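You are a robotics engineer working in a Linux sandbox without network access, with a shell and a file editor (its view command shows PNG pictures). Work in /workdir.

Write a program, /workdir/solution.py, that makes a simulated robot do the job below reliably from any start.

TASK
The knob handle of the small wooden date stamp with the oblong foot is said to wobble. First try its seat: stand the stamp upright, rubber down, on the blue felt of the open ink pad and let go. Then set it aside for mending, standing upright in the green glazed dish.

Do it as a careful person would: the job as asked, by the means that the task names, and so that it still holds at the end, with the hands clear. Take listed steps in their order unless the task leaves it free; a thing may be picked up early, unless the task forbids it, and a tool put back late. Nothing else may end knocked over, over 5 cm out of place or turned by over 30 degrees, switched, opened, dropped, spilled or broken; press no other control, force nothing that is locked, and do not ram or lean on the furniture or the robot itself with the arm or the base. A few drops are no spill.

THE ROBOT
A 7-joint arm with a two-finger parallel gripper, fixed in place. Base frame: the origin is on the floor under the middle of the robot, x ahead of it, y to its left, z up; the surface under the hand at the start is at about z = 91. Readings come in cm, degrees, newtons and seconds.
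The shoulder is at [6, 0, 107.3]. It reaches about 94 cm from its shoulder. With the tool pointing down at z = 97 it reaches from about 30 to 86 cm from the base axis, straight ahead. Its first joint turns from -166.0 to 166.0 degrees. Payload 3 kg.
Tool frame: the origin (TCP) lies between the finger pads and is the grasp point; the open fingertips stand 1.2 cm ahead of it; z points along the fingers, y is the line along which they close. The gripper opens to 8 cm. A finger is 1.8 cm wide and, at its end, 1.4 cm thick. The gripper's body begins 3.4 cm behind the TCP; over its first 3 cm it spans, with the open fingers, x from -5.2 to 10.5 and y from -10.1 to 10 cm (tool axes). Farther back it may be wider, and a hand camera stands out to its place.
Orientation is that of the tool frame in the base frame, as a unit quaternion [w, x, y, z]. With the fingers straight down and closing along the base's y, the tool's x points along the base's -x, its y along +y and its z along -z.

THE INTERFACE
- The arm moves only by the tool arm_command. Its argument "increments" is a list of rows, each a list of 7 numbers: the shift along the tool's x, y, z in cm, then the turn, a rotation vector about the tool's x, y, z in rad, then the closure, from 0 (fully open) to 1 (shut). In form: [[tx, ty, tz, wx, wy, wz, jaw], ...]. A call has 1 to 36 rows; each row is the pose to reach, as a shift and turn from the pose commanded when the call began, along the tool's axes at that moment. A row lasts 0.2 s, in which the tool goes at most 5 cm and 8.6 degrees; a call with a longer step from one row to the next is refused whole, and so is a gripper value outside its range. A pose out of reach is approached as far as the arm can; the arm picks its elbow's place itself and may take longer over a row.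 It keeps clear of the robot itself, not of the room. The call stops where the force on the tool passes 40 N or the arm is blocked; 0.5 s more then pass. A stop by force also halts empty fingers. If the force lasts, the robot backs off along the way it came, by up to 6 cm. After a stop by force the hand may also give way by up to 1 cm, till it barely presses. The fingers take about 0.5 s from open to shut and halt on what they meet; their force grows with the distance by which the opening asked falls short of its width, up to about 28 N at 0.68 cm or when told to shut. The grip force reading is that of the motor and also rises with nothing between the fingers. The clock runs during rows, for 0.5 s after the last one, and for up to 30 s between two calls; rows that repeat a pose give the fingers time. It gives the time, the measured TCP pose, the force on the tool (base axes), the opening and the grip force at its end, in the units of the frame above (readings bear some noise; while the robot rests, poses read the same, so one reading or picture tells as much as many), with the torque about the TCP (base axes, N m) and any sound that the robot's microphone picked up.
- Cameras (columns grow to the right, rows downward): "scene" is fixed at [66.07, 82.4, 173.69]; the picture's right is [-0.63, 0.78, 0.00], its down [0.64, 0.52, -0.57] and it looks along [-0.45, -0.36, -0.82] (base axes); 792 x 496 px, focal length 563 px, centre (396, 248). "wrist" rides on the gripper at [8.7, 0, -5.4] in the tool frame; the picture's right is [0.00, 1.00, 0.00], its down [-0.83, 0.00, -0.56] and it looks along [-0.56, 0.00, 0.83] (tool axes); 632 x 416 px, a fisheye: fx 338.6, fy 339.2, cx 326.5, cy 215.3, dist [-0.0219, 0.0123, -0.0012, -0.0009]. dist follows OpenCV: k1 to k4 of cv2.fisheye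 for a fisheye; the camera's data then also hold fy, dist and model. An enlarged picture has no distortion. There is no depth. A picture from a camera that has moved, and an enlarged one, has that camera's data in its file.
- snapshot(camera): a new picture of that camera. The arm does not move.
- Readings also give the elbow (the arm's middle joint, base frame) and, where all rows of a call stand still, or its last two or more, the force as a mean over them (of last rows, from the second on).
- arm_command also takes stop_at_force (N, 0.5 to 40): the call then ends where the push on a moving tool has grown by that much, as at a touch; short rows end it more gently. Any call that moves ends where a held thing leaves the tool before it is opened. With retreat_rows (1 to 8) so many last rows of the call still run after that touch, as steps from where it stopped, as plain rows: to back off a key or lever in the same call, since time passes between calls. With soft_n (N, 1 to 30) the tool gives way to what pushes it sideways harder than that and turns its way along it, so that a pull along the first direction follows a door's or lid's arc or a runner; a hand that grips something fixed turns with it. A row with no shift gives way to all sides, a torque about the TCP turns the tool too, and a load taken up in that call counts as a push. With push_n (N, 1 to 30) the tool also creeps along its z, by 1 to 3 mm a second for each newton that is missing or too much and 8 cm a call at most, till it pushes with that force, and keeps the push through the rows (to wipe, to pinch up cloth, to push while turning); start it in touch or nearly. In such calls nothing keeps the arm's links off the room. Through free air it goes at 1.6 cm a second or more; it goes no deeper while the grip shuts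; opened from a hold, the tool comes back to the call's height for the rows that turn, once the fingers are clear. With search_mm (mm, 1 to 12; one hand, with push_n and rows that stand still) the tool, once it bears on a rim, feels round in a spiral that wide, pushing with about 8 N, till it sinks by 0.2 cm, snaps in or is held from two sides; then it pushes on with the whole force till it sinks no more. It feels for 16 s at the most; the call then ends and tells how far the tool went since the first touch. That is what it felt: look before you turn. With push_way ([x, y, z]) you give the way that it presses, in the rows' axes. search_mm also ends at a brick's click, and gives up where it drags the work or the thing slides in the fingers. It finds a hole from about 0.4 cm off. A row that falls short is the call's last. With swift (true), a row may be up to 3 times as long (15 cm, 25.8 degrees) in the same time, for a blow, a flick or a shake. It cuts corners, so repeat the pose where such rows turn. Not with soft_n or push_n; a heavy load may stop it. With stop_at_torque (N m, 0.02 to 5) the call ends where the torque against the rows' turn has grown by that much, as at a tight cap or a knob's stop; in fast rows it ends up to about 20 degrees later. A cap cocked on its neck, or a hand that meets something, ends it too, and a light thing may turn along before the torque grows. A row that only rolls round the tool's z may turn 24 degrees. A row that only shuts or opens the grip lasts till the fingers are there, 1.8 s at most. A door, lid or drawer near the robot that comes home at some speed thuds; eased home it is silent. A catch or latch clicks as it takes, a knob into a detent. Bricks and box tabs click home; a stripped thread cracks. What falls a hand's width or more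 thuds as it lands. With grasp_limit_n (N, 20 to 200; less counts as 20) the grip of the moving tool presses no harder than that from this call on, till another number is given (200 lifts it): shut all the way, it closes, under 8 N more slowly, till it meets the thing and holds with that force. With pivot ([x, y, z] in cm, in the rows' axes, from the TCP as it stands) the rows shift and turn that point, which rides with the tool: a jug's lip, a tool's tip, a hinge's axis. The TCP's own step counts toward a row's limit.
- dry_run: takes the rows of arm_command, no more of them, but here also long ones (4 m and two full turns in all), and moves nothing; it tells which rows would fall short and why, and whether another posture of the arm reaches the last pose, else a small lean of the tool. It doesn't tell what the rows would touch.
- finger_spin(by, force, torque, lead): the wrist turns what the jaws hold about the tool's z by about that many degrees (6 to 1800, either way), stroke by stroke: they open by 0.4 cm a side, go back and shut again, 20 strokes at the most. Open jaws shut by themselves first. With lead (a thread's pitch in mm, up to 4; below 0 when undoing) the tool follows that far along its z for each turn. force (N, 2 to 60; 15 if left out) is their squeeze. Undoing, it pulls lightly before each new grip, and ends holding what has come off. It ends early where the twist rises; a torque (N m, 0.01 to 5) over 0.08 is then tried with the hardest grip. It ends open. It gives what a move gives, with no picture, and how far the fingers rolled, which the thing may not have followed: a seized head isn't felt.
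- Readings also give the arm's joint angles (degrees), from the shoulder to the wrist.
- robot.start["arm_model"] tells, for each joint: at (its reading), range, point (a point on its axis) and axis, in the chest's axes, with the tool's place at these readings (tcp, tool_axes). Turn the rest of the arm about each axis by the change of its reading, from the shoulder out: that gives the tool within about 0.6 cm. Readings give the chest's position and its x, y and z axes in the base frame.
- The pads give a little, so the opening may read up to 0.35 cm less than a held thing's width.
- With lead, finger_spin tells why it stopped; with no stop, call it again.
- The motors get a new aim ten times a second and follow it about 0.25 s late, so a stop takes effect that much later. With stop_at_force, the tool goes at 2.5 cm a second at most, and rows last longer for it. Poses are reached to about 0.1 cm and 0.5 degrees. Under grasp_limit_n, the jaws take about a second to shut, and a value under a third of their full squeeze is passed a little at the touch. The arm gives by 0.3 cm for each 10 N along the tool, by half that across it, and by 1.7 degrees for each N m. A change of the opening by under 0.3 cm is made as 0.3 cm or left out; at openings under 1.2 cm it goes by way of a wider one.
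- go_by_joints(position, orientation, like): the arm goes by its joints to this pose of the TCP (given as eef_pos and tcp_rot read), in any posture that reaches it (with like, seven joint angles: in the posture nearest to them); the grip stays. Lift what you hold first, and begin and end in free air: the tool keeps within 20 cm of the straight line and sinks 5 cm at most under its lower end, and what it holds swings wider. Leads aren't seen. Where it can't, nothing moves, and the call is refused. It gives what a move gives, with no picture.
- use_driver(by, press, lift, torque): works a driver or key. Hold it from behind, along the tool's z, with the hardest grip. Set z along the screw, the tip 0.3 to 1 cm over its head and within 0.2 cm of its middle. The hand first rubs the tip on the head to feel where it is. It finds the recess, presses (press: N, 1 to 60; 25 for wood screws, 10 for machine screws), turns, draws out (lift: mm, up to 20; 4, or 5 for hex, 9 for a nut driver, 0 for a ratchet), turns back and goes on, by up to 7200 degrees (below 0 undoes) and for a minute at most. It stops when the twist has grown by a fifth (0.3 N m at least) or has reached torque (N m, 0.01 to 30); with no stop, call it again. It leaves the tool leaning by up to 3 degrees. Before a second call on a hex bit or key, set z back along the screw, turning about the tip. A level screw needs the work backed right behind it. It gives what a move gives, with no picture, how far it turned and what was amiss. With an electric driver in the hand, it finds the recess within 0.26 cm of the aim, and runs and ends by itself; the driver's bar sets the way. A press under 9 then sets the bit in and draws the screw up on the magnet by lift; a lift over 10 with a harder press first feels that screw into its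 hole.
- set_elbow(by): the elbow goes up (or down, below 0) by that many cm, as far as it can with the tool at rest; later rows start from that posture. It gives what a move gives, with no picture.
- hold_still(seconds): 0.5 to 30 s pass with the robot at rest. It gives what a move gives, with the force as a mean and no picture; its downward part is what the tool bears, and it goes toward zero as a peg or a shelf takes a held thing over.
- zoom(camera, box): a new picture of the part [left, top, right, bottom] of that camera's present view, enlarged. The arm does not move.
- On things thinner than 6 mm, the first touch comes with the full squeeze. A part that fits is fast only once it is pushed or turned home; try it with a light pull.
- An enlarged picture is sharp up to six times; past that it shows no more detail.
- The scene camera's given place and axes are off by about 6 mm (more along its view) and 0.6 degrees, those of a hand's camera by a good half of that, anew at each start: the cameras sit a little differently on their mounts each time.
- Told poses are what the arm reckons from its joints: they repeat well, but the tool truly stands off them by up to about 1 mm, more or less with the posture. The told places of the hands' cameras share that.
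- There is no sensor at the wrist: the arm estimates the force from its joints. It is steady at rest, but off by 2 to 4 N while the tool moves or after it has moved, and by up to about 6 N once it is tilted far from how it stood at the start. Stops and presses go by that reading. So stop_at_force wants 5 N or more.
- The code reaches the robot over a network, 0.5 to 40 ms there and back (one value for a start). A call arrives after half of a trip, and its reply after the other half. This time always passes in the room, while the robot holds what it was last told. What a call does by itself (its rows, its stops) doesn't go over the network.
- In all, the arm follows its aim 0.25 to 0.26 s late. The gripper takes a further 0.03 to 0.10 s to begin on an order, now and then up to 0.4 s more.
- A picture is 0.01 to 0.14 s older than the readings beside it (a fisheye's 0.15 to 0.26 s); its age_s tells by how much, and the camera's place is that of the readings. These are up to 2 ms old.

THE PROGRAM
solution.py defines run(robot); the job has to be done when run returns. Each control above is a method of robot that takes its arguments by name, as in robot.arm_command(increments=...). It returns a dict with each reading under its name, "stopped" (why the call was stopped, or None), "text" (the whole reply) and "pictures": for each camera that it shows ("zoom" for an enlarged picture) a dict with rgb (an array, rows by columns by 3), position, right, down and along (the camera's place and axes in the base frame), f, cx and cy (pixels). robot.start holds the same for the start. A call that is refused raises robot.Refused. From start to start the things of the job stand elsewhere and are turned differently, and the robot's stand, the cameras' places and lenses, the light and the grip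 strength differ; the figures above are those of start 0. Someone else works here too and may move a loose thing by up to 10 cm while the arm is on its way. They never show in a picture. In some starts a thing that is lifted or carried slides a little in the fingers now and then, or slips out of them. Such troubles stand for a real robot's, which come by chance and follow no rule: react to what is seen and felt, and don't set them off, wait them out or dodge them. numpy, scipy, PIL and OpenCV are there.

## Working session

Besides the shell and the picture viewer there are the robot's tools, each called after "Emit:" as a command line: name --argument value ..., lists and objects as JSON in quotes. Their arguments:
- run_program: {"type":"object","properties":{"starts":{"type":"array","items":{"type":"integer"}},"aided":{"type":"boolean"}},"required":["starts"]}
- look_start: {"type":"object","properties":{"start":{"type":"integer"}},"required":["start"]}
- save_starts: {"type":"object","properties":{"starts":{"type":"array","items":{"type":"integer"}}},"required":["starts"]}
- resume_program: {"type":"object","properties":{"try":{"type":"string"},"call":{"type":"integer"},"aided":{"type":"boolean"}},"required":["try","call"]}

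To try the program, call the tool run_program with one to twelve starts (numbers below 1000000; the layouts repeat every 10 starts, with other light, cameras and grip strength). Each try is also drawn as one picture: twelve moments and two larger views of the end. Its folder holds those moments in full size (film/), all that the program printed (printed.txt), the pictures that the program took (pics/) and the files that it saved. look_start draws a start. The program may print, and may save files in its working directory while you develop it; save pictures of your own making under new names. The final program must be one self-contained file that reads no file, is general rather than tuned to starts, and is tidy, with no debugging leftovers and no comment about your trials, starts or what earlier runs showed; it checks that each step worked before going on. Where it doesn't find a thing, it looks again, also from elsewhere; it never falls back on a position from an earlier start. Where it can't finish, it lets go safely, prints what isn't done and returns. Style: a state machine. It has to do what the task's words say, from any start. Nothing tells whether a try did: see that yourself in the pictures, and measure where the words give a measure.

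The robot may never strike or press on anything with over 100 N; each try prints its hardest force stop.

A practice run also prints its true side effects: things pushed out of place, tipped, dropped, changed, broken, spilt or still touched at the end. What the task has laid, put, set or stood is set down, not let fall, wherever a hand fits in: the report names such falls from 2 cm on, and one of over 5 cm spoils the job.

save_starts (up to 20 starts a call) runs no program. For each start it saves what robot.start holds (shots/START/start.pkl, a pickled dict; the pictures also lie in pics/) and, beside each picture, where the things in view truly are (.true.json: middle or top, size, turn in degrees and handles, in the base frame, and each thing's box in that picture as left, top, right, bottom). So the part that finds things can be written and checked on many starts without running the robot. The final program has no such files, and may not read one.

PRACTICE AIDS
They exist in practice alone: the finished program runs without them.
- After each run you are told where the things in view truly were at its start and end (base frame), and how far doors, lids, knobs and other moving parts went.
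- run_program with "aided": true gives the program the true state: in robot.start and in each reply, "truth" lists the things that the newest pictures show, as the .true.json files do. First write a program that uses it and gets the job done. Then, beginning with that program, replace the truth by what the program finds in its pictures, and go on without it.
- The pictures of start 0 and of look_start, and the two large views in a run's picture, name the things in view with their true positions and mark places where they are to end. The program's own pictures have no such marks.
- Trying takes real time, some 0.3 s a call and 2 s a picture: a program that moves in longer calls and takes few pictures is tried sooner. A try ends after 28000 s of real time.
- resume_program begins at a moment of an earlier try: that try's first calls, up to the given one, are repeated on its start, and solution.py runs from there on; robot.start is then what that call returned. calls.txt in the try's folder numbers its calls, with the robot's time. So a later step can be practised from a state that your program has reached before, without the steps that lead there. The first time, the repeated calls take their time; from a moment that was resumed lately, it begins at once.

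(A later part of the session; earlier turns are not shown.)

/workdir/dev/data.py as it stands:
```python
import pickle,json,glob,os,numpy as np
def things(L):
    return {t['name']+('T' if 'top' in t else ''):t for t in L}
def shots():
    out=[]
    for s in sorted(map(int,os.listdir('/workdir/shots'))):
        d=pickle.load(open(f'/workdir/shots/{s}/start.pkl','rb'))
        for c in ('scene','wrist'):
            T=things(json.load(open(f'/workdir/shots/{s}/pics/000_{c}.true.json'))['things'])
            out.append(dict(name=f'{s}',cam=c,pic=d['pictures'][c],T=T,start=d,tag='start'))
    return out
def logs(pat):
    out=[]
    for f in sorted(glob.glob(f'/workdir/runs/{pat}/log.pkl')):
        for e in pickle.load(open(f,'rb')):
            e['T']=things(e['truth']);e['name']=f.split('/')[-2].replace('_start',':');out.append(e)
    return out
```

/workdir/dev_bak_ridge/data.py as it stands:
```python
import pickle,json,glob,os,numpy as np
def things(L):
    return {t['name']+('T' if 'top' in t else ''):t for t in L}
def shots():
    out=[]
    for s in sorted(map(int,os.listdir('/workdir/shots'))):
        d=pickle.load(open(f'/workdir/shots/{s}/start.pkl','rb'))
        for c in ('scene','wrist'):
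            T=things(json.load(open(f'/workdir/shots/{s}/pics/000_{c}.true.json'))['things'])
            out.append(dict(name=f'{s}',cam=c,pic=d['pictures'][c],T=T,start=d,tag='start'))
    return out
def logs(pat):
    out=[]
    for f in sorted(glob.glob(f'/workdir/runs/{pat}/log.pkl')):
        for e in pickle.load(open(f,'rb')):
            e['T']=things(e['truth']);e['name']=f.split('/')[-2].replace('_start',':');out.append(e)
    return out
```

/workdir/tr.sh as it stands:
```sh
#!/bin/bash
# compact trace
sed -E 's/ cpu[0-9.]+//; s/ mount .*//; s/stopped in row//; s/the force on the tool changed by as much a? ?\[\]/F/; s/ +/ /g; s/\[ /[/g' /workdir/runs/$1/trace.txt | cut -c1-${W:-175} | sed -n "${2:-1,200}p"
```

```bash
cd /workdir && for s in 20 23 28; do echo == $s; W=190 ./tr.sh 016_start$s 1,70 ; done
```

```text
== 20
PRE {'name': 'date stamp', 'centre': [39.0, 44.5, 92.5], 'size': [6.0, 3.0, 7.0], 'yaw': -117.0, 'tilt': 91, 'foot_top_z': [90.9, 94.0], 'handles': [[40.5, 43.7, 92.4]]}
survey->INSPECT c18 t30 pic4 None felt0.5 dish0.4 gap7.99 z115.0 lean-0 q[94 20 3 80 -1 80 22]
 fit [36.01 45.99 92.35] n2 tilt90 match0.86
 fit [35.98 45.91 92.41] n3 tilt90 match0.86
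inspect->PICK c27 t41 pic7 None err[0.09 -0.2 -0.06] dyaw-1 tilt90/91 true[39.0, 44.5, 92.5] gap7.99 z109.5 lean0 q[51 3 0 112 0 66 -143]
pick->CARRY c37 t84 pic10 counter err[0.22 -0.14 -0.04] dyaw1 tilt90/91 true[38.8, 44.4, 104.7] gap2.67 z105.0 lean12 q[50 2 4 120 -14 57 -90]
carry->CARRY c40 t88 pic11 counter err[-0.2 -0.05 0.29] dyaw-0 tilt14/11 true[33.1, 50.9, 102.8] gap2.67 z105.0 lean89 q[81 53 -3 62 -54 137 -49]
carry->CARRY c42 t90 pic12 counter err[-0.1 -0.31 0.23] dyaw0 tilt7/11 true[32.8, 51.6, 96.5] gap2.67 z98.7 lean88 q[80 60 -3 58 -51 136 -45]
carry->SET_DOWN c43 t90 pic13 counter err[-0.06 -0.32 0.2 ] dyaw0 tilt7/11 true[32.8, 51.6, 96.5] gap2.67 z98.7 lean88 q[80 60 -3 58 -51 136 -45]
 stop: 3: the arm was blocked; the commanded pose is [] [32.72, 51.43, 98.02] [4.4, -3.7, 2.9] gap 2.67
set_down->CARRY c45 t94 pic13 counter err[-0.01 -0.31 0.25] dyaw0 tilt7/12 true[32.8, 51.6, 102.8] gap2.67 z105.0 lean89 q[81 54 -4 59 -55 138 -50]
carry->CARRY c48 t96 pic14 counter err[0.25 -0.41 0.26] dyaw0 tilt0/7 true[32.6, 51.5, 102.8] gap2.67 z105.0 lean92 q[84 41 -1 84 -65 124 -50]
carry->CARRY c50 t98 pic15 counter err[0.29 -0.57 0.19] dyaw-1 tilt4/8 true[32.5, 52.0, 96.3] gap2.67 z98.5 lean92 q[83 48 0 81 -63 122 -46]
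carry->SET_DOWN c51 t98 pic16 counter err[0.3 -0.58 0.19] dyaw-1 tilt5/8 true[32.5, 52.0, 96.3] gap2.67 z98.5 lean92 q[83 48 0 81 -63 122 -46]
 stop: 3: F [32.46, 51.95, 98.25] [3.7, -2.9, 0.6] gap 2.67
set_down->CARRY c53 t101 pic16 counter err[0.18 -0.69 0.28] dyaw-1 tilt5/8 true[32.5, 52.1, 102.8] gap2.67 z105.1 lean92 q[84 42 -1 83 -65 124 -51]
carry->CARRY c55 t103 pic17 counter err[0.11 -0.75 0.31] dyaw-1 tilt5/10 true[32.6, 52.1, 96.1] gap2.64 z98.5 lean92 q[83 48 0 81 -63 122 -46]
carry->SET_DOWN c56 t103 pic18 counter err[0.15 -0.76 0.24] dyaw-1 tilt6/10 true[32.6, 52.1, 96.1] gap2.64 z98.5 lean92 q[83 48 0 81 -63 122 -46]
 stop: 3: F [32.32, 51.94, 98.0] [5.4, -3.7, 2.6] gap 2.64
set_down->CARRY c58 t106 pic18 counter err[0.16 -0.77 0.21] dyaw-0 tilt5/11 true[32.5, 52.1, 102.7] gap2.64 z105.0 lean92 q[84 42 0 83 -65 124 -51]
carry->GIVE_UP c59 t106 pic19 counter err[0.14 -0.8 0.19] dyaw-1 tilt6/11 true[32.5, 52.1, 102.7] gap2.64 z105.0 lean92 q[84 42 0 83 -65 124 -51]
 stop: 22: F [32.38, 51.92, 97.91] [4.6, -1.6, 2.4] gap 2.64
give_up-> c65 t117 pic19 counter err[6.29 -8.2 -2.06] dyaw30 tilt90/0 true[32.8, 52.5, 94.5] gap5.45 z105.0 lean92 q[83 42 0 83 -65 124 -51]
== 23
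PRE {'name': 'date stamp', 'centre': [32.4, 26.3, 92.4], 'size': [6.0, 3.0, 7.0], 'yaw': 121.0, 'tilt': 94, 'foot_top_z': [90.7, 94.1], 'handles': [[31.0, 25.4, 92.3]]}
survey->INSPECT c18 t30 pic4 None felt0.3 dish0.0 gap7.97 z115.0 lean0 q[80 -12 3 120 1 72 37]
 fit [35.22 28.27 92.31] n2 tilt91 match0.83
 fit [35.23 28.25 92.47] n3 tilt94 match0.84
inspect->PICK c27 t42 pic7 None err[-0.16 0.14 -0.15] dyaw0 tilt94/94 true[32.4, 26.3, 92.4] gap7.97 z109.4 lean-0 q[42 -26 -1 142 0 64 -138]
pick->CARRY c37 t88 pic10 counter err[-0.15 0. -0.2 ] dyaw1 tilt94/93 true[32.3, 26.4, 105.2] gap2.72 z105.1 lean0 q[44 -34 2 154 1 60 14]
carry->CARRY c40 t92 pic11 counter err[-0.27 0.11 -0.12] dyaw-2 tilt10/12 true[42.1, 40.7, 103.0] gap2.72 z105.0 lean81 q[34 49 2 62 39 141 38]
carry->CARRY c42 t94 pic12 counter err[-0.31 0.07 -0.04] dyaw-2 tilt8/12 true[42.2, 40.8, 96.8] gap2.72 z98.9 lean81 q[35 54 2 63 36 137 34]
carry->SET_DOWN c43 t94 pic13 counter err[-0.4 0.06 -0.02] dyaw-2 tilt7/12 true[42.2, 40.8, 96.8] gap2.72 z98.9 lean81 q[35 54 2 63 36 137 34]
 stop: 12: F [41.96, 40.64, 96.92] [2.1, 5.3, -1.4] gap 2.72
set_down->INSPECT c49 t103 pic13 counter err[-1.32 0.06 0.34] dyaw-3 tilt6/0 true[43.3, 40.7, 94.5] gap5.52 z97.3 lean81 q[36 56 0 62 36 137 32]
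 fit [43.06 40.74 91.11] n2 tilt0 match0.87
inspect->PICK c58 t114 pic15 counter err[-0.28 0.06 0.11] dyaw-1 tilt0/0 true[43.3, 40.7, 94.5] gap8.0 z112.9 lean0 q[46 -5 -3 116 0 69 -62]
pick->CARRY c67 t124 pic18 felt err[-0.12 0.12 0.13] dyaw-1 tilt0/2 true[43.1, 40.6, 100.5] felt0.2 gap2.09 z101.0 lean0 q[47 4 1 123 0 53 -62]
carry->CARRY c71 t128 pic20 felt err[-0.08 0.19 0.06] dyaw0 tilt0/2 true[15.7, 54.0, 100.5] felt0.2 gap2.08 z100.9 lean-0 q[62 4 18 123 -2 52 -7]
carry->CARRY c73 t129 pic21 felt err[-0.11 0.18 0.05] dyaw-1 tilt2/2 true[15.8, 53.9, 97.9] felt0.2 gap2.08 z98.3 lean0 q[62 6 18 124 -3 50 -6]
carry->SET_DOWN c74 t129 pic22 felt err[-0.11 0.2 -0.16] dyaw-0 tilt5/2 true[15.8, 53.9, 97.9] felt0.2 gap2.08 z98.3 lean0 q[62 6 18 124 -3 50 -6]
 stop: 12: F [15.73, 53.74, 96.38] [0.9, 0.1, 1.9] gap 2.07
set_down->INSPECT c80 t138 pic22 felt err[-0.25 0.26 -0.08] dyaw1 tilt5/0 true[15.9, 53.6, 95.9] felt0.2 gap7.97 z96.7 lean0 q[62 8 18 126 -3 47 -6]
 fit [15.9 53.68 92.42] n2 tilt2 match0.82
inspect->PICK c88 t146 pic24 felt err[-0.22 0.04 0.01] dyaw-0 tilt0/0 true[15.9, 53.6, 95.9] felt0.2 gap7.97 z112.8 lean-0 q[58 2 17 108 0 70 -104]
pick->SURVEY c89 t146 pic25 dish err[-0.22 0.04 0.01] dyaw-0 tilt0/0 true[15.9, 53.6, 95.9] dish1.0 gap7.97 z112.8 lean-0 q[58 2 17 108 0 70 -104]
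survey->INSPECT c93 t151 pic27 dish err[-0.22 0.04 0.01] dyaw-0 tilt0/0 true[15.9, 53.6, 95.9] felt0.2 dish0.2 gap7.97 z114.3 lean0 q[25 31 1 64 0 85 -64]
 fit [15.93 53.59 92.49] n2 tilt2 match0.82
inspect->PICK c100 t160 pic29 dish err[-0.16 -0.04 0.09] dyaw-1 tilt0/0 true[15.9, 53.6, 95.9] dish0.2 gap7.97 z112.9 lean-0 q[78 6 2 102 0 72 -160]
pick->CARRY c109 t170 pic32 dish err[-0.06 -0.08 0.08] dyaw-1 tilt0/1 true[15.8, 53.6, 104.5] dish0.2 gap2.11 z105.0 lean-0 q[74 1 5 121 0 58 -160]
carry->CARRY c113 t175 pic34 dish err[-0.11 -0.07 0.05] dyaw-1 tilt1/1 true[69.1, 37.4, 104.5] dish0.2 gap2.11 z105.0 lean0 q[45 38 -21 69 13 75 -165]
carry->CARRY c115 t177 pic35 dish err[-0.24 -0.01 -0. ] dyaw-1 tilt3/1 true[69.5, 37.5, 97.2] dish0.2 gap2.1 z97.6 lean0 q[46 41 -21 74 15 67 -167]
carry->SET_DOWN c116 t177 pic36 dish err[-0.22 -0.03 -0. ] dyaw-1 tilt4/1 true[69.5, 37.5, 97.2] dish0.2 gap2.1 z97.6 lean0 q[46 41 -21 74 15 67 -167]
 stop: 13: F [69.35, 37.5, 95.68] [0.2, -0.1, 3.0] gap 2.1
set_down->INSPECT c122 t186 pic36 dish err[-0.23 -0. 0.07] dyaw-1 tilt4/0 true[69.5, 37.4, 95.2] dish0.2 gap7.97 z96.1 lean-0 q[45 42 -21 76 15 65 -167]
 fit [69.25 37.46 91.65] n2 tilt0 match0.93
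inspect->DONE c131 t196 pic38 dish err[-0.24 0.09 -0.05] dyaw-0 tilt0/0 true[69.5, 37.4, 95.2] dish0.2 gap7.97 z112.9 lean0 q[29 27 -1 73 1 81 -47]
== 28
PRE {'name': 'date stamp', 'centre': [18.0, 68.9, 92.5], 'size': [6.0, 3.0, 7.0], 'yaw': -30.0, 'tilt': 91, 'foot_top_z': [90.9, 94.0], 'handles': [[18.8, 70.4, 92.4]]}
survey->INSPECT c19 t38 pic4 None felt0.4 dish0.3 gap7.96 z115.5 lean30 q[84 39 4 60 -11 53 -164]
 fit [16.28 65.84 92.37] n2 tilt89 match0.86
 fit [16.29 65.83 92.32] n3 tilt88 match0.86
inspect->PICK c29 t51 pic7 None err[0.03 -0.04 -0.08] dyaw0 tilt88/91 true[18.0, 68.9, 92.5] gap7.96 z109.4 lean0 q[81 20 0 87 0 72 21]
pick->CARRY c39 t75 pic10 counter err[-0.11 -0.29 -0.03] dyaw0 tilt88/91 true[18.2, 69.1, 104.6] gap1.61 z104.9 lean-15 q[79 42 0 58 5 94 -162]
carry->CARRY c42 t80 pic11 counter err[0.09 -0.1 -0.33] dyaw2 tilt14/16 true[18.1, 64.3, 105.2] gap1.61 z105.0 lean60 q[112 36 -23 82 -42 90 -60]
carry->CARRY c44 t82 pic12 counter err[0.19 -0.13 -0.16] dyaw2 tilt15/16 true[18.1, 64.2, 96.9] gap1.61 z96.7 lean60 q[111 42 -23 85 -40 84 -55]
carry->SET_DOWN c45 t82 pic13 counter err[0.19 -0.15 -0.14] dyaw2 tilt15/16 true[18.1, 64.2, 96.9] gap1.61 z96.7 lean60 q[111 42 -23 85 -40 84 -55]
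 stop: 14: F [17.77, 64.37, 94.44] [-0.3, 1.4, -0.1] gap 1.61
set_down->INSPECT c51 t91 pic13 counter err[1.36 -0.66 -0. ] dyaw1 tilt15/0 true[16.9, 64.7, 94.5] gap5.51 z94.9 lean60 q[111 44 -22 85 -40 83 -54]
 fit [16.82 64.53 91.08] n2 tilt1 match0.88
inspect->PICK c60 t101 pic15 counter err[-0.02 -0.19 0.08] dyaw-2 tilt0/0 true[16.9, 64.7, 94.5] gap8.01 z112.9 lean0 q[78 28 3 70 -2 81 -174]
pick->CARRY c69 t116 pic18 felt err[0.27 -0.03 -0.19] dyaw3 tilt0/4 true[16.6, 64.5, 100.9] felt0.1 gap1.82 z100.9 lean43 q[89 31 2 87 -41 84 -56]
carry->CARRY c73 t121 pic20 felt err[0.1 0.19 -0.31] dyaw2 tilt5/4 true[12.4, 88.8, 101.1] felt0.1 gap1.82 z101.0 lean43 q[68 59 31 58 -46 28 -154]
carry->CARRY c75 t122 pic21 felt err[0.19 -0.26 -0.37] dyaw2 tilt1/4 true[12.2, 89.5, 98.2] felt0.1 gap1.82 z98.2 lean43 q[69 63 30 54 -46 28 -156]
carry->SET_DOWN c76 t122 pic22 felt err[0.17 -0.32 -0.39] dyaw2 tilt1/4 true[12.2, 89.5, 98.2] felt0.1 gap1.82 z98.2 lean43 q[69 63 30 54 -46 28 -156]
 stop: 17: F [12.33, 89.71, 95.93] [1.8, 0.4, -0.8] gap 1.79
set_down->INSPECT c82 t132 pic22 felt err[0.04 -0.53 -0.35] dyaw3 tilt1/0 true[12.3, 89.7, 95.9] felt0.1 gap7.98 z96.3 lean43 q[70 65 29 54 -47 26 -155]
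 fit [12.44 89.67 92.46] n2 tilt2 match0.83
inspect->PICK c93 t148 pic24 felt err[0. -0.22 0.06] dyaw-1 tilt0/0 true[12.3, 89.7, 95.9] felt0.1 gap7.98 z110.1 lean-20 q[81 36 1 68 8 58 -26]
pick->CARRY c103 t163 pic27 dish err[-0.03 -0.04 -0.17] dyaw-2 tilt0/2 true[12.3, 89.6, 105.0] dish0.2 gap1.9 z105.0 lean35 q[83 60 7 41 -12 45 -169]
 stop: 12: the held thing left the tool; the command [] [27.27, 64.78, 105.13] [1.8, 0.2, -1.6] gap 0.0
carry->CARRY c107 t166 pic29 dish err[-15.5 27.08 2.56] dyaw-22 tilt0/110 true[27.8, 62.4, 93.4] dish0.2 gap0.0 z105.1 lean35 q[73 13 -2 118 -16 15 -158]
carry->SLIPPED c107 t166 pic29 dish err[-15.5 27.08 2.56] dyaw-22 tilt0/110 true[27.8, 62.4, 93.4] dish0.2 gap0.0 z105.1 lean35 q[73 13 -2 118 -16 15 -158]
slipped->INSPECT c108 t169 pic29 dish err[-0.22 2.47 11.84] dyaw-33 tilt1/113 true[27.5, 62.2, 93.2] dish0.2 gap0.0 z105.1 lean35 q[73 13 -2 118 -16 15 -158]
 fit [25.82 58.36 89.17] n2 tilt44 match0.50
 fit [30.49 61.37 95.28] n3 tilt119 match0.61
 fit [30.64 62.28 94.47] n4 tilt112 match0.83
inspect->PICK c122 t187 pic33 dish err[-0.08 -0.22 -0.07] dyaw-1 tilt112/113 true[27.5, 62.2, 93.2] dish0.2 gap7.98 z109.4 lean-0 q[74 17 0 92 0 70 89]
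pick->CARRY c132 t212 pic36 counter err[0.25 0. -0.02] dyaw-4 tilt112/113 true[27.2, 61.9, 104.6] gap1.74 z104.8 lean43 q[77 16 3 107 -52 56 -76]
carry->CARRY c135 t217 pic37 counter err[0.19 -0.11 -0.22] dyaw1 tilt30/32 true[19.1, 63.0, 105.3] gap1.66 z105.1 lean-42 q[54 31 17 83 29 87 -122]
carry->CARRY c137 t219 pic38 counter err[0.15 -0.06 -0.18] dyaw1 tilt32/31 true[19.0, 62.8, 97.4] gap1.66 z97.2 lean-43 q[55 35 15 88 30 80 -127]
carry->SET_DOWN c138 t219 pic39 counter err[0.15 -0.06 -0.18] dyaw1 tilt33/31 true[19.0, 62.8, 97.4] gap1.66 z97.2 lean-43 q[55 35 15 88 30 80 -127]
 stop: 12: F [19.34, 62.89, 95.2] [1.2, 1.3, -2.2] gap 1.66
set_down->INSPECT c144 t228 pic39 counter err[-1.95 -0.32 0.65] dyaw1 tilt33/2 true[21.1, 63.1, 94.6] gap5.46 z95.7 lean-43 q[55 36 16 88 30 78 -127]
 fit [21.12 62.93 91.1 ] n2 tilt1 match0.87
inspect->PICK c153 t238 pic41 counter err[0. -0.21 0.1 ] dyaw1 tilt0/0 true[21.2, 63.1, 94.5] gap7.96 z112.9 lean0 q[78 7 -1 101 0 72 2]
pick->CARRY c162 t249 pic44 dish err[-0.04 -0.2 -0.23] dyaw-2 tilt0/2 true[21.2, 63.1, 104.9] dish0.3 gap1.82 z105.0 lean-0 q[75 18 1 98 0 64 7]
carry->CARRY c166 t252 pic46 dish err[0.02 0.13 -0.05] dyaw-3 tilt5/2 true[37.9, 46.2, 104.9] dish0.3 gap1.82 z105.0 lean-0 q[64 3 -9 118 0 59 35]
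carry->CARRY c168 t254 pic47 dish err[0.16 -0.01 -0.05] dyaw-2 tilt5/1 true[37.9, 46.3, 97.2] dish0.3 gap1.82 z97.3 lean-0 q[63 9 -8 123 2 48 35]
carry->SET_DOWN c169 t254 pic48 dish err[0.21 -0.02 -0.09] dyaw-1 tilt5/1 true[37.9, 46.3, 97.2] dish0.3 gap1.82 z97.3 lean-0 q[63 9 -8 123 2 48 35]
 stop: 12: F [37.79, 46.11, 95.37] [1.0, 1.0, 0.7] gap 1.82
set_down->INSPECT c175 t262 pic48 dish err[0.09 0.03 -0.03] dyaw-1 tilt5/0 true[38.0, 46.1, 95.2] dish0.3 gap7.98 z95.8 lean-0 q[68 10 -13 123 3 47 34]
 fit [38. 45.96 91.58] n2 tilt0 match0.92
inspect->DONE c183 t270 pic50 dish err[-0. -0.18 -0.12] dyaw-1 tilt0/0 true[38.0, 46.1, 95.2] dish0.3 gap7.98 z112.9 lean-0 q[49 -4 2 114 0 70 -54]
```

```bash
cd /workdir && python - <<'E'
import sys;sys.path.insert(0,'dev')
from data import *
for n in ('016_start23','016_start20'):
  for i,e in enumerate(logs(n)):
    print(i,e['tag'],e['T'].get('quince bowlT',{}).get('top'),e['T'].get('wick reel',{}).get('centre'))
    if i>17:break
E
for s in 21 22 24 25 26 27 29; do echo == $s; W=190 ./tr.sh 016_start$s 1,100 | grep -E "counter|stop|REF|dry" | head -14 | sed -E 's/err\[[^]]*\] //'; done
```

```text
0 pre [67.5, 38.6, 91.7] None
1 survey [67.5, 38.6, 91.7] None
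2 survey [67.5, 38.6, 91.7] [51.9, 66.1, 92.5]
3 survey [67.5, 38.6, 91.7] None
4 inspect [67.5, 38.6, 91.7] None
5 inspect [67.5, 38.6, 91.7] None
6 inspect [67.5, 38.6, 91.7] None
7 pick [67.5, 38.6, 91.7] None
8 pick [67.5, 38.6, 91.7] None
9 pick [67.5, 38.6, 91.7] None
10 carry [67.5, 38.6, 91.7] None
11 carry [67.5, 38.6, 91.7] [51.9, 66.1, 92.5]
12 carry [67.5, 38.6, 91.7] [51.9, 66.1, 92.5]
13 inspect [69.2, 37.5, 91.7] [51.9, 66.1, 92.5]
14 inspect [69.2, 37.5, 91.7] [51.9, 66.1, 92.5]
15 pick [69.2, 37.5, 91.7] [51.9, 66.1, 92.5]
16 pick [69.2, 37.5, 91.7] [51.9, 66.1, 92.5]
17 pick [69.2, 37.5, 91.7] [51.9, 66.1, 92.5]
18 carry [69.2, 37.5, 91.7] [51.9, 66.1, 92.5]
0 pre [57.4, 41.7, 91.7] None
1 survey [57.4, 41.7, 91.7] None
2 survey [57.4, 41.7, 91.7] [25.0, 66.7, 92.5]
3 survey [57.4, 41.7, 91.7] [25.0, 66.7, 92.5]
4 inspect [57.4, 41.7, 91.7] [25.0, 66.7, 92.5]
5 inspect [57.4, 41.7, 91.7] [25.0, 66.7, 92.5]
6 inspect [57.4, 41.7, 91.7] [25.0, 66.7, 92.5]
7 pick [57.4, 41.7, 91.7] [25.0, 66.7, 92.5]
8 pick [57.4, 41.7, 91.7] [25.0, 66.7, 92.5]
9 pick [57.4, 41.7, 91.7] [25.0, 66.7, 92.5]
10 carry [57.4, 41.7, 91.7] [25.0, 66.7, 92.5]
11 carry [57.4, 41.7, 91.7] [25.0, 66.7, 92.5]
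12 carry [57.4, 41.7, 91.7] [25.0, 66.7, 92.5]
13 carry [57.4, 41.7, 91.7] [25.0, 66.7, 92.5]
14 carry [57.4, 41.7, 91.7] [25.0, 66.7, 92.5]
15 carry [57.4, 41.7, 91.7] [25.0, 66.7, 92.5]
16 carry [57.4, 41.7, 91.7] [24.9, 67.0, 92.5]
17 carry [57.4, 41.7, 91.7] [24.9, 67.0, 92.5]
18 carry [57.4, 41.7, 91.7] [24.8, 67.2, 92.5]
== 21
pick->CARRY c47 t100 pic12 counter dyaw1 tilt93/95 true[30.4, 28.0, 104.9] gap2.73 z105.0 lean0 q[52 -34 -3 154 -2 60 0]
carry->CARRY c50 t105 pic13 counter dyaw1 tilt11/11 true[33.2, 49.0, 103.1] gap2.73 z105.1 lean80 q[74 46 5 69 -49 134 -41]
carry->CARRY c52 t107 pic14 counter dyaw1 tilt0/8 true[32.9, 49.3, 96.6] gap2.73 z98.5 lean83 q[75 53 4 67 -48 133 -38]
carry->SET_DOWN c53 t107 pic15 counter dyaw1 tilt1/8 true[32.9, 49.3, 96.6] gap2.73 z98.5 lean83 q[75 53 4 67 -48 133 -38]
 stop: 12: F [32.72, 49.38, 96.63] [2.9, 0.0, -0.4] gap 2.73
set_down->INSPECT c59 t116 pic15 counter dyaw0 tilt1/0 true[32.7, 49.7, 94.5] gap5.52 z97.1 lean83 q[74 54 5 66 -48 132 -37]
inspect->PICK c68 t128 pic17 counter dyaw-0 tilt0/0 true[32.7, 49.7, 94.5] gap8.0 z112.9 lean-0 q[55 8 4 100 0 72 -136]
 stop: 11: F [0.25, 69.44, 96.86] [0.6, -2.4, 1.3] gap 2.16
 stop: 5: F [0.27, 69.45, 96.82] [-0.5, -1.5, 0.4] gap 2.14
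 stop: 14: F [56.03, 35.49, 95.5] [0.0, 0.2, 0.3] gap 1.99
== 22
pick->INSPECT c39 t65 pic10 counter dyaw2 tilt89/91 true[29.0, 43.1, 92.5] gap5.5 z92.7 lean38 q[70 7 2 135 -50 54 -50]
inspect->PICK c51 t82 pic13 counter dyaw-1 tilt89/91 true[29.0, 43.1, 92.5] gap8.0 z109.4 lean-0 q[58 -16 2 133 1 63 0]
pick->CARRY c61 t108 pic16 counter dyaw0 tilt89/91 true[29.1, 43.1, 104.9] gap1.95 z105.0 lean-15 q[61 -8 6 132 -17 58 99]
carry->CARRY c64 t112 pic17 counter dyaw-4 tilt13/15 true[38.6, 48.4, 104.9] gap1.95 z105.0 lean61 q[46 34 -6 79 43 113 42]
carry->CARRY c66 t114 pic18 counter dyaw-4 tilt14/15 true[38.6, 48.2, 97.2] gap1.95 z97.3 lean60 q[46 39 -5 83 41 107 38]
carry->SET_DOWN c67 t114 pic19 counter dyaw-4 tilt14/15 true[38.6, 48.2, 97.2] gap1.95 z97.3 lean60 q[46 39 -5 83 41 107 38]
 stop: 17: F [38.74, 48.28, 94.78] [-2.7, 1.5, -0.4] gap 1.89
set_down->INSPECT c73 t124 pic19 counter dyaw-5 tilt14/0 true[39.6, 48.3, 94.5] gap5.47 z95.2 lean60 q[47 41 -7 83 42 106 36]
inspect->PICK c82 t134 pic21 counter dyaw-1 tilt0/0 true[39.6, 48.3, 94.5] gap7.98 z112.9 lean0 q[53 -2 -1 112 0 70 -38]
 stop: 15: F [49.64, 75.92, 95.97] [0.3, -1.5, 1.6] gap 1.89
 stop: 15: F [73.85, 53.37, 95.2] [-0.2, 0.6, 1.4] gap 1.86
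== 24
pick->CARRY c38 t67 pic10 counter dyaw1 tilt89/94 true[39.5, 41.2, 104.7] gap1.56 z104.9 lean-15 q[50 -5 3 131 -15 45 57]
carry->CARRY c41 t71 pic11 counter dyaw1 tilt19/20 true[44.2, 42.9, 105.3] gap1.54 z105.0 lean61 q[35 42 3 65 31 124 37]
carry->CARRY c43 t73 pic12 counter dyaw1 tilt13/15 true[44.6, 43.2, 96.9] gap1.54 z96.5 lean66 q[36 54 1 59 32 126 38]
carry->SET_DOWN c44 t73 pic13 counter dyaw1 tilt13/15 true[44.6, 43.2, 96.9] gap1.54 z96.5 lean66 q[36 54 1 59 32 126 38]
 stop: 10: F [44.96, 43.05, 94.58] [0.9, -1.3, -0.6] gap 1.54
set_down->INSPECT c50 t81 pic13 counter dyaw18 tilt13/0 true[44.7, 42.9, 94.5] gap5.45 z95.0 lean66 q[36 55 1 60 31 125 37]
inspect->PICK c59 t92 pic15 counter dyaw0 tilt0/0 true[44.7, 42.9, 94.5] gap7.96 z112.9 lean-0 q[44 -3 0 114 0 70 -46]
 stop: 12: F [33.73, 69.49, 96.36] [2.8, -2.5, 2.0] gap 2.05
 stop: 13: F [58.27, 19.74, 95.3] [0.6, -0.8, 1.1] gap 1.82
== 25
pick->CARRY c44 t74 pic12 counter dyaw-0 tilt89/93 true[45.9, 5.9, 104.7] gap1.57 z104.9 lean-15 q[8 -30 -1 156 7 40 -23]
carry->CARRY c47 t77 pic13 counter dyaw-1 tilt18/18 true[52.8, 8.9, 105.4] gap1.57 z105.0 lean61 q[10 30 7 84 -12 127 -9]
carry->CARRY c49 t79 pic14 counter dyaw-0 tilt18/18 true[52.8, 8.9, 97.1] gap1.57 z96.7 lean61 q[10 35 6 89 -12 118 -7]
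carry->SET_DOWN c50 t79 pic15 counter dyaw-1 tilt17/18 true[52.8, 8.9, 97.1] gap1.57 z96.7 lean61 q[10 35 6 89 -12 118 -7]
 stop: 11: F [53.12, 9.05, 94.86] [-1.6, -1.3, 1.9] gap 1.57
set_down->INSPECT c56 t88 pic15 counter dyaw5 tilt18/0 true[53.9, 9.2, 94.5] gap5.47 z95.3 lean61 q[10 36 6 89 -12 116 -7]
inspect->PICK c65 t100 pic17 counter dyaw-0 tilt0/0 true[53.9, 9.2, 94.5] gap7.98 z112.9 lean0 q[7 -9 -1 120 0 69 -114]
 stop: 11: F [46.73, 49.13, 96.12] [0.0, -0.9, 1.2] gap 1.81
 stop: 13: F [65.96, -13.47, 95.34] [-0.3, 0.2, 1.3] gap 1.81
== 26
pick->CARRY c39 t66 pic10 counter dyaw0 tilt89/89 true[43.1, 37.5, 104.9] gap1.65 z105.0 lean-15 q[41 -4 1 128 18 53 -82]
carry->CARRY c42 t69 pic11 counter dyaw-1 tilt18/13 true[44.5, 43.3, 105.3] gap1.65 z105.0 lean62 q[59 42 3 66 -36 125 -37]
carry->CARRY c44 t72 pic12 counter dyaw-2 tilt20/13 true[44.5, 43.1, 96.7] gap1.65 z96.5 lean62 q[58 46 4 71 -34 117 -32]
carry->SET_DOWN c45 t72 pic13 counter dyaw-2 tilt20/13 true[44.5, 43.1, 96.8] gap1.65 z96.5 lean62 q[58 46 4 71 -34 117 -32]
 stop: 13: F [44.49, 43.33, 94.39] [-1.3, -0.7, -3.2] gap 1.65
set_down->INSPECT c51 t80 pic13 counter dyaw-2 tilt20/0 true[44.4, 43.9, 94.5] gap5.55 z94.8 lean62 q[58 48 4 71 -34 115 -31]
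inspect->PICK c60 t92 pic15 counter dyaw0 tilt0/0 true[44.4, 43.9, 94.5] gap8.0 z112.9 lean0 q[41 10 5 97 -1 73 -134]
 stop: 15: F [22.07, 74.42, 96.04] [-1.1, 0.1, 1.2] gap 1.85
 stop: 14: F [71.0, 41.81, 95.66] [0.8, 1.7, 1.1] gap 2.08
== 27
pick->CARRY c40 t66 pic10 counter dyaw2 tilt89/90 true[45.0, 34.9, 104.8] gap1.87 z105.0 lean-15 q[39 -9 2 136 9 38 -28]
carry->CARRY c43 t69 pic11 counter dyaw-1 tilt14/14 true[48.3, 39.2, 105.0] gap1.87 z105.0 lean61 q[54 44 0 62 -32 127 -34]
carry->CARRY c45 t71 pic12 counter dyaw-1 tilt13/14 true[48.4, 39.2, 96.8] gap1.87 z96.8 lean61 q[53 48 1 67 -30 119 -30]
carry->SET_DOWN c46 t71 pic13 counter dyaw-1 tilt13/14 true[48.4, 39.2, 96.8] gap1.87 z96.8 lean61 q[53 48 1 67 -30 119 -30]
 stop: 16: F [48.37, 39.35, 94.46] [0.1, -2.5, 1.3] gap 1.62
set_down->INSPECT c52 t81 pic13 counter dyaw-1 tilt13/0 true[48.5, 40.1, 94.5] gap5.51 z94.8 lean61 q[53 49 1 68 -30 117 -28]
inspect->PICK c61 t92 pic15 counter dyaw0 tilt0/0 true[48.5, 40.1, 94.5] gap7.99 z112.9 lean-0 q[35 10 5 98 -1 73 -125]
 stop: 15: F [49.11, 77.3, 96.05] [-1.9, 1.0, -0.3] gap 1.87
 stop: 15: F [70.04, 53.55, 95.38] [-1.6, 1.4, 1.2] gap 1.76
== 29
pick->CARRY c39 t70 pic10 counter dyaw0 tilt88/91 true[22.0, 33.2, 104.6] gap1.62 z105.0 lean-15 q[60 -35 0 157 17 51 -68]
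carry->CARRY c42 t74 pic11 counter dyaw1 tilt16/15 true[21.3, 55.2, 105.1] gap1.62 z104.9 lean61 q[75 44 19 65 -42 129 -32]
carry->CARRY c44 t76 pic12 counter dyaw1 tilt17/15 true[21.4, 55.2, 96.9] gap1.62 z96.7 lean61 q[74 48 19 70 -40 121 -26]
carry->SET_DOWN c45 t76 pic13 counter dyaw1 tilt17/15 true[21.4, 55.2, 96.9] gap1.62 z96.7 lean61 q[74 48 19 70 -40 121 -26]
 stop: 13: F [21.18, 55.54, 94.5] [2.0, 1.7, 3.5] gap 1.61
set_down->INSPECT c51 t85 pic13 counter dyaw2 tilt17/0 true[20.8, 56.0, 94.5] gap5.51 z94.9 lean61 q[74 49 19 70 -40 120 -25]
inspect->PICK c60 t96 pic15 counter dyaw-1 tilt0/0 true[20.8, 56.0, 94.5] gap8.0 z112.9 lean-0 q[68 10 4 97 -1 73 -137]
 stop: 14: F [16.4, 83.01, 96.18] [0.9, 0.3, 0.2] gap 2.02
 stop: 16: F [55.54, 40.79, 95.21] [0.5, 0.2, 1.4] gap 1.76
```

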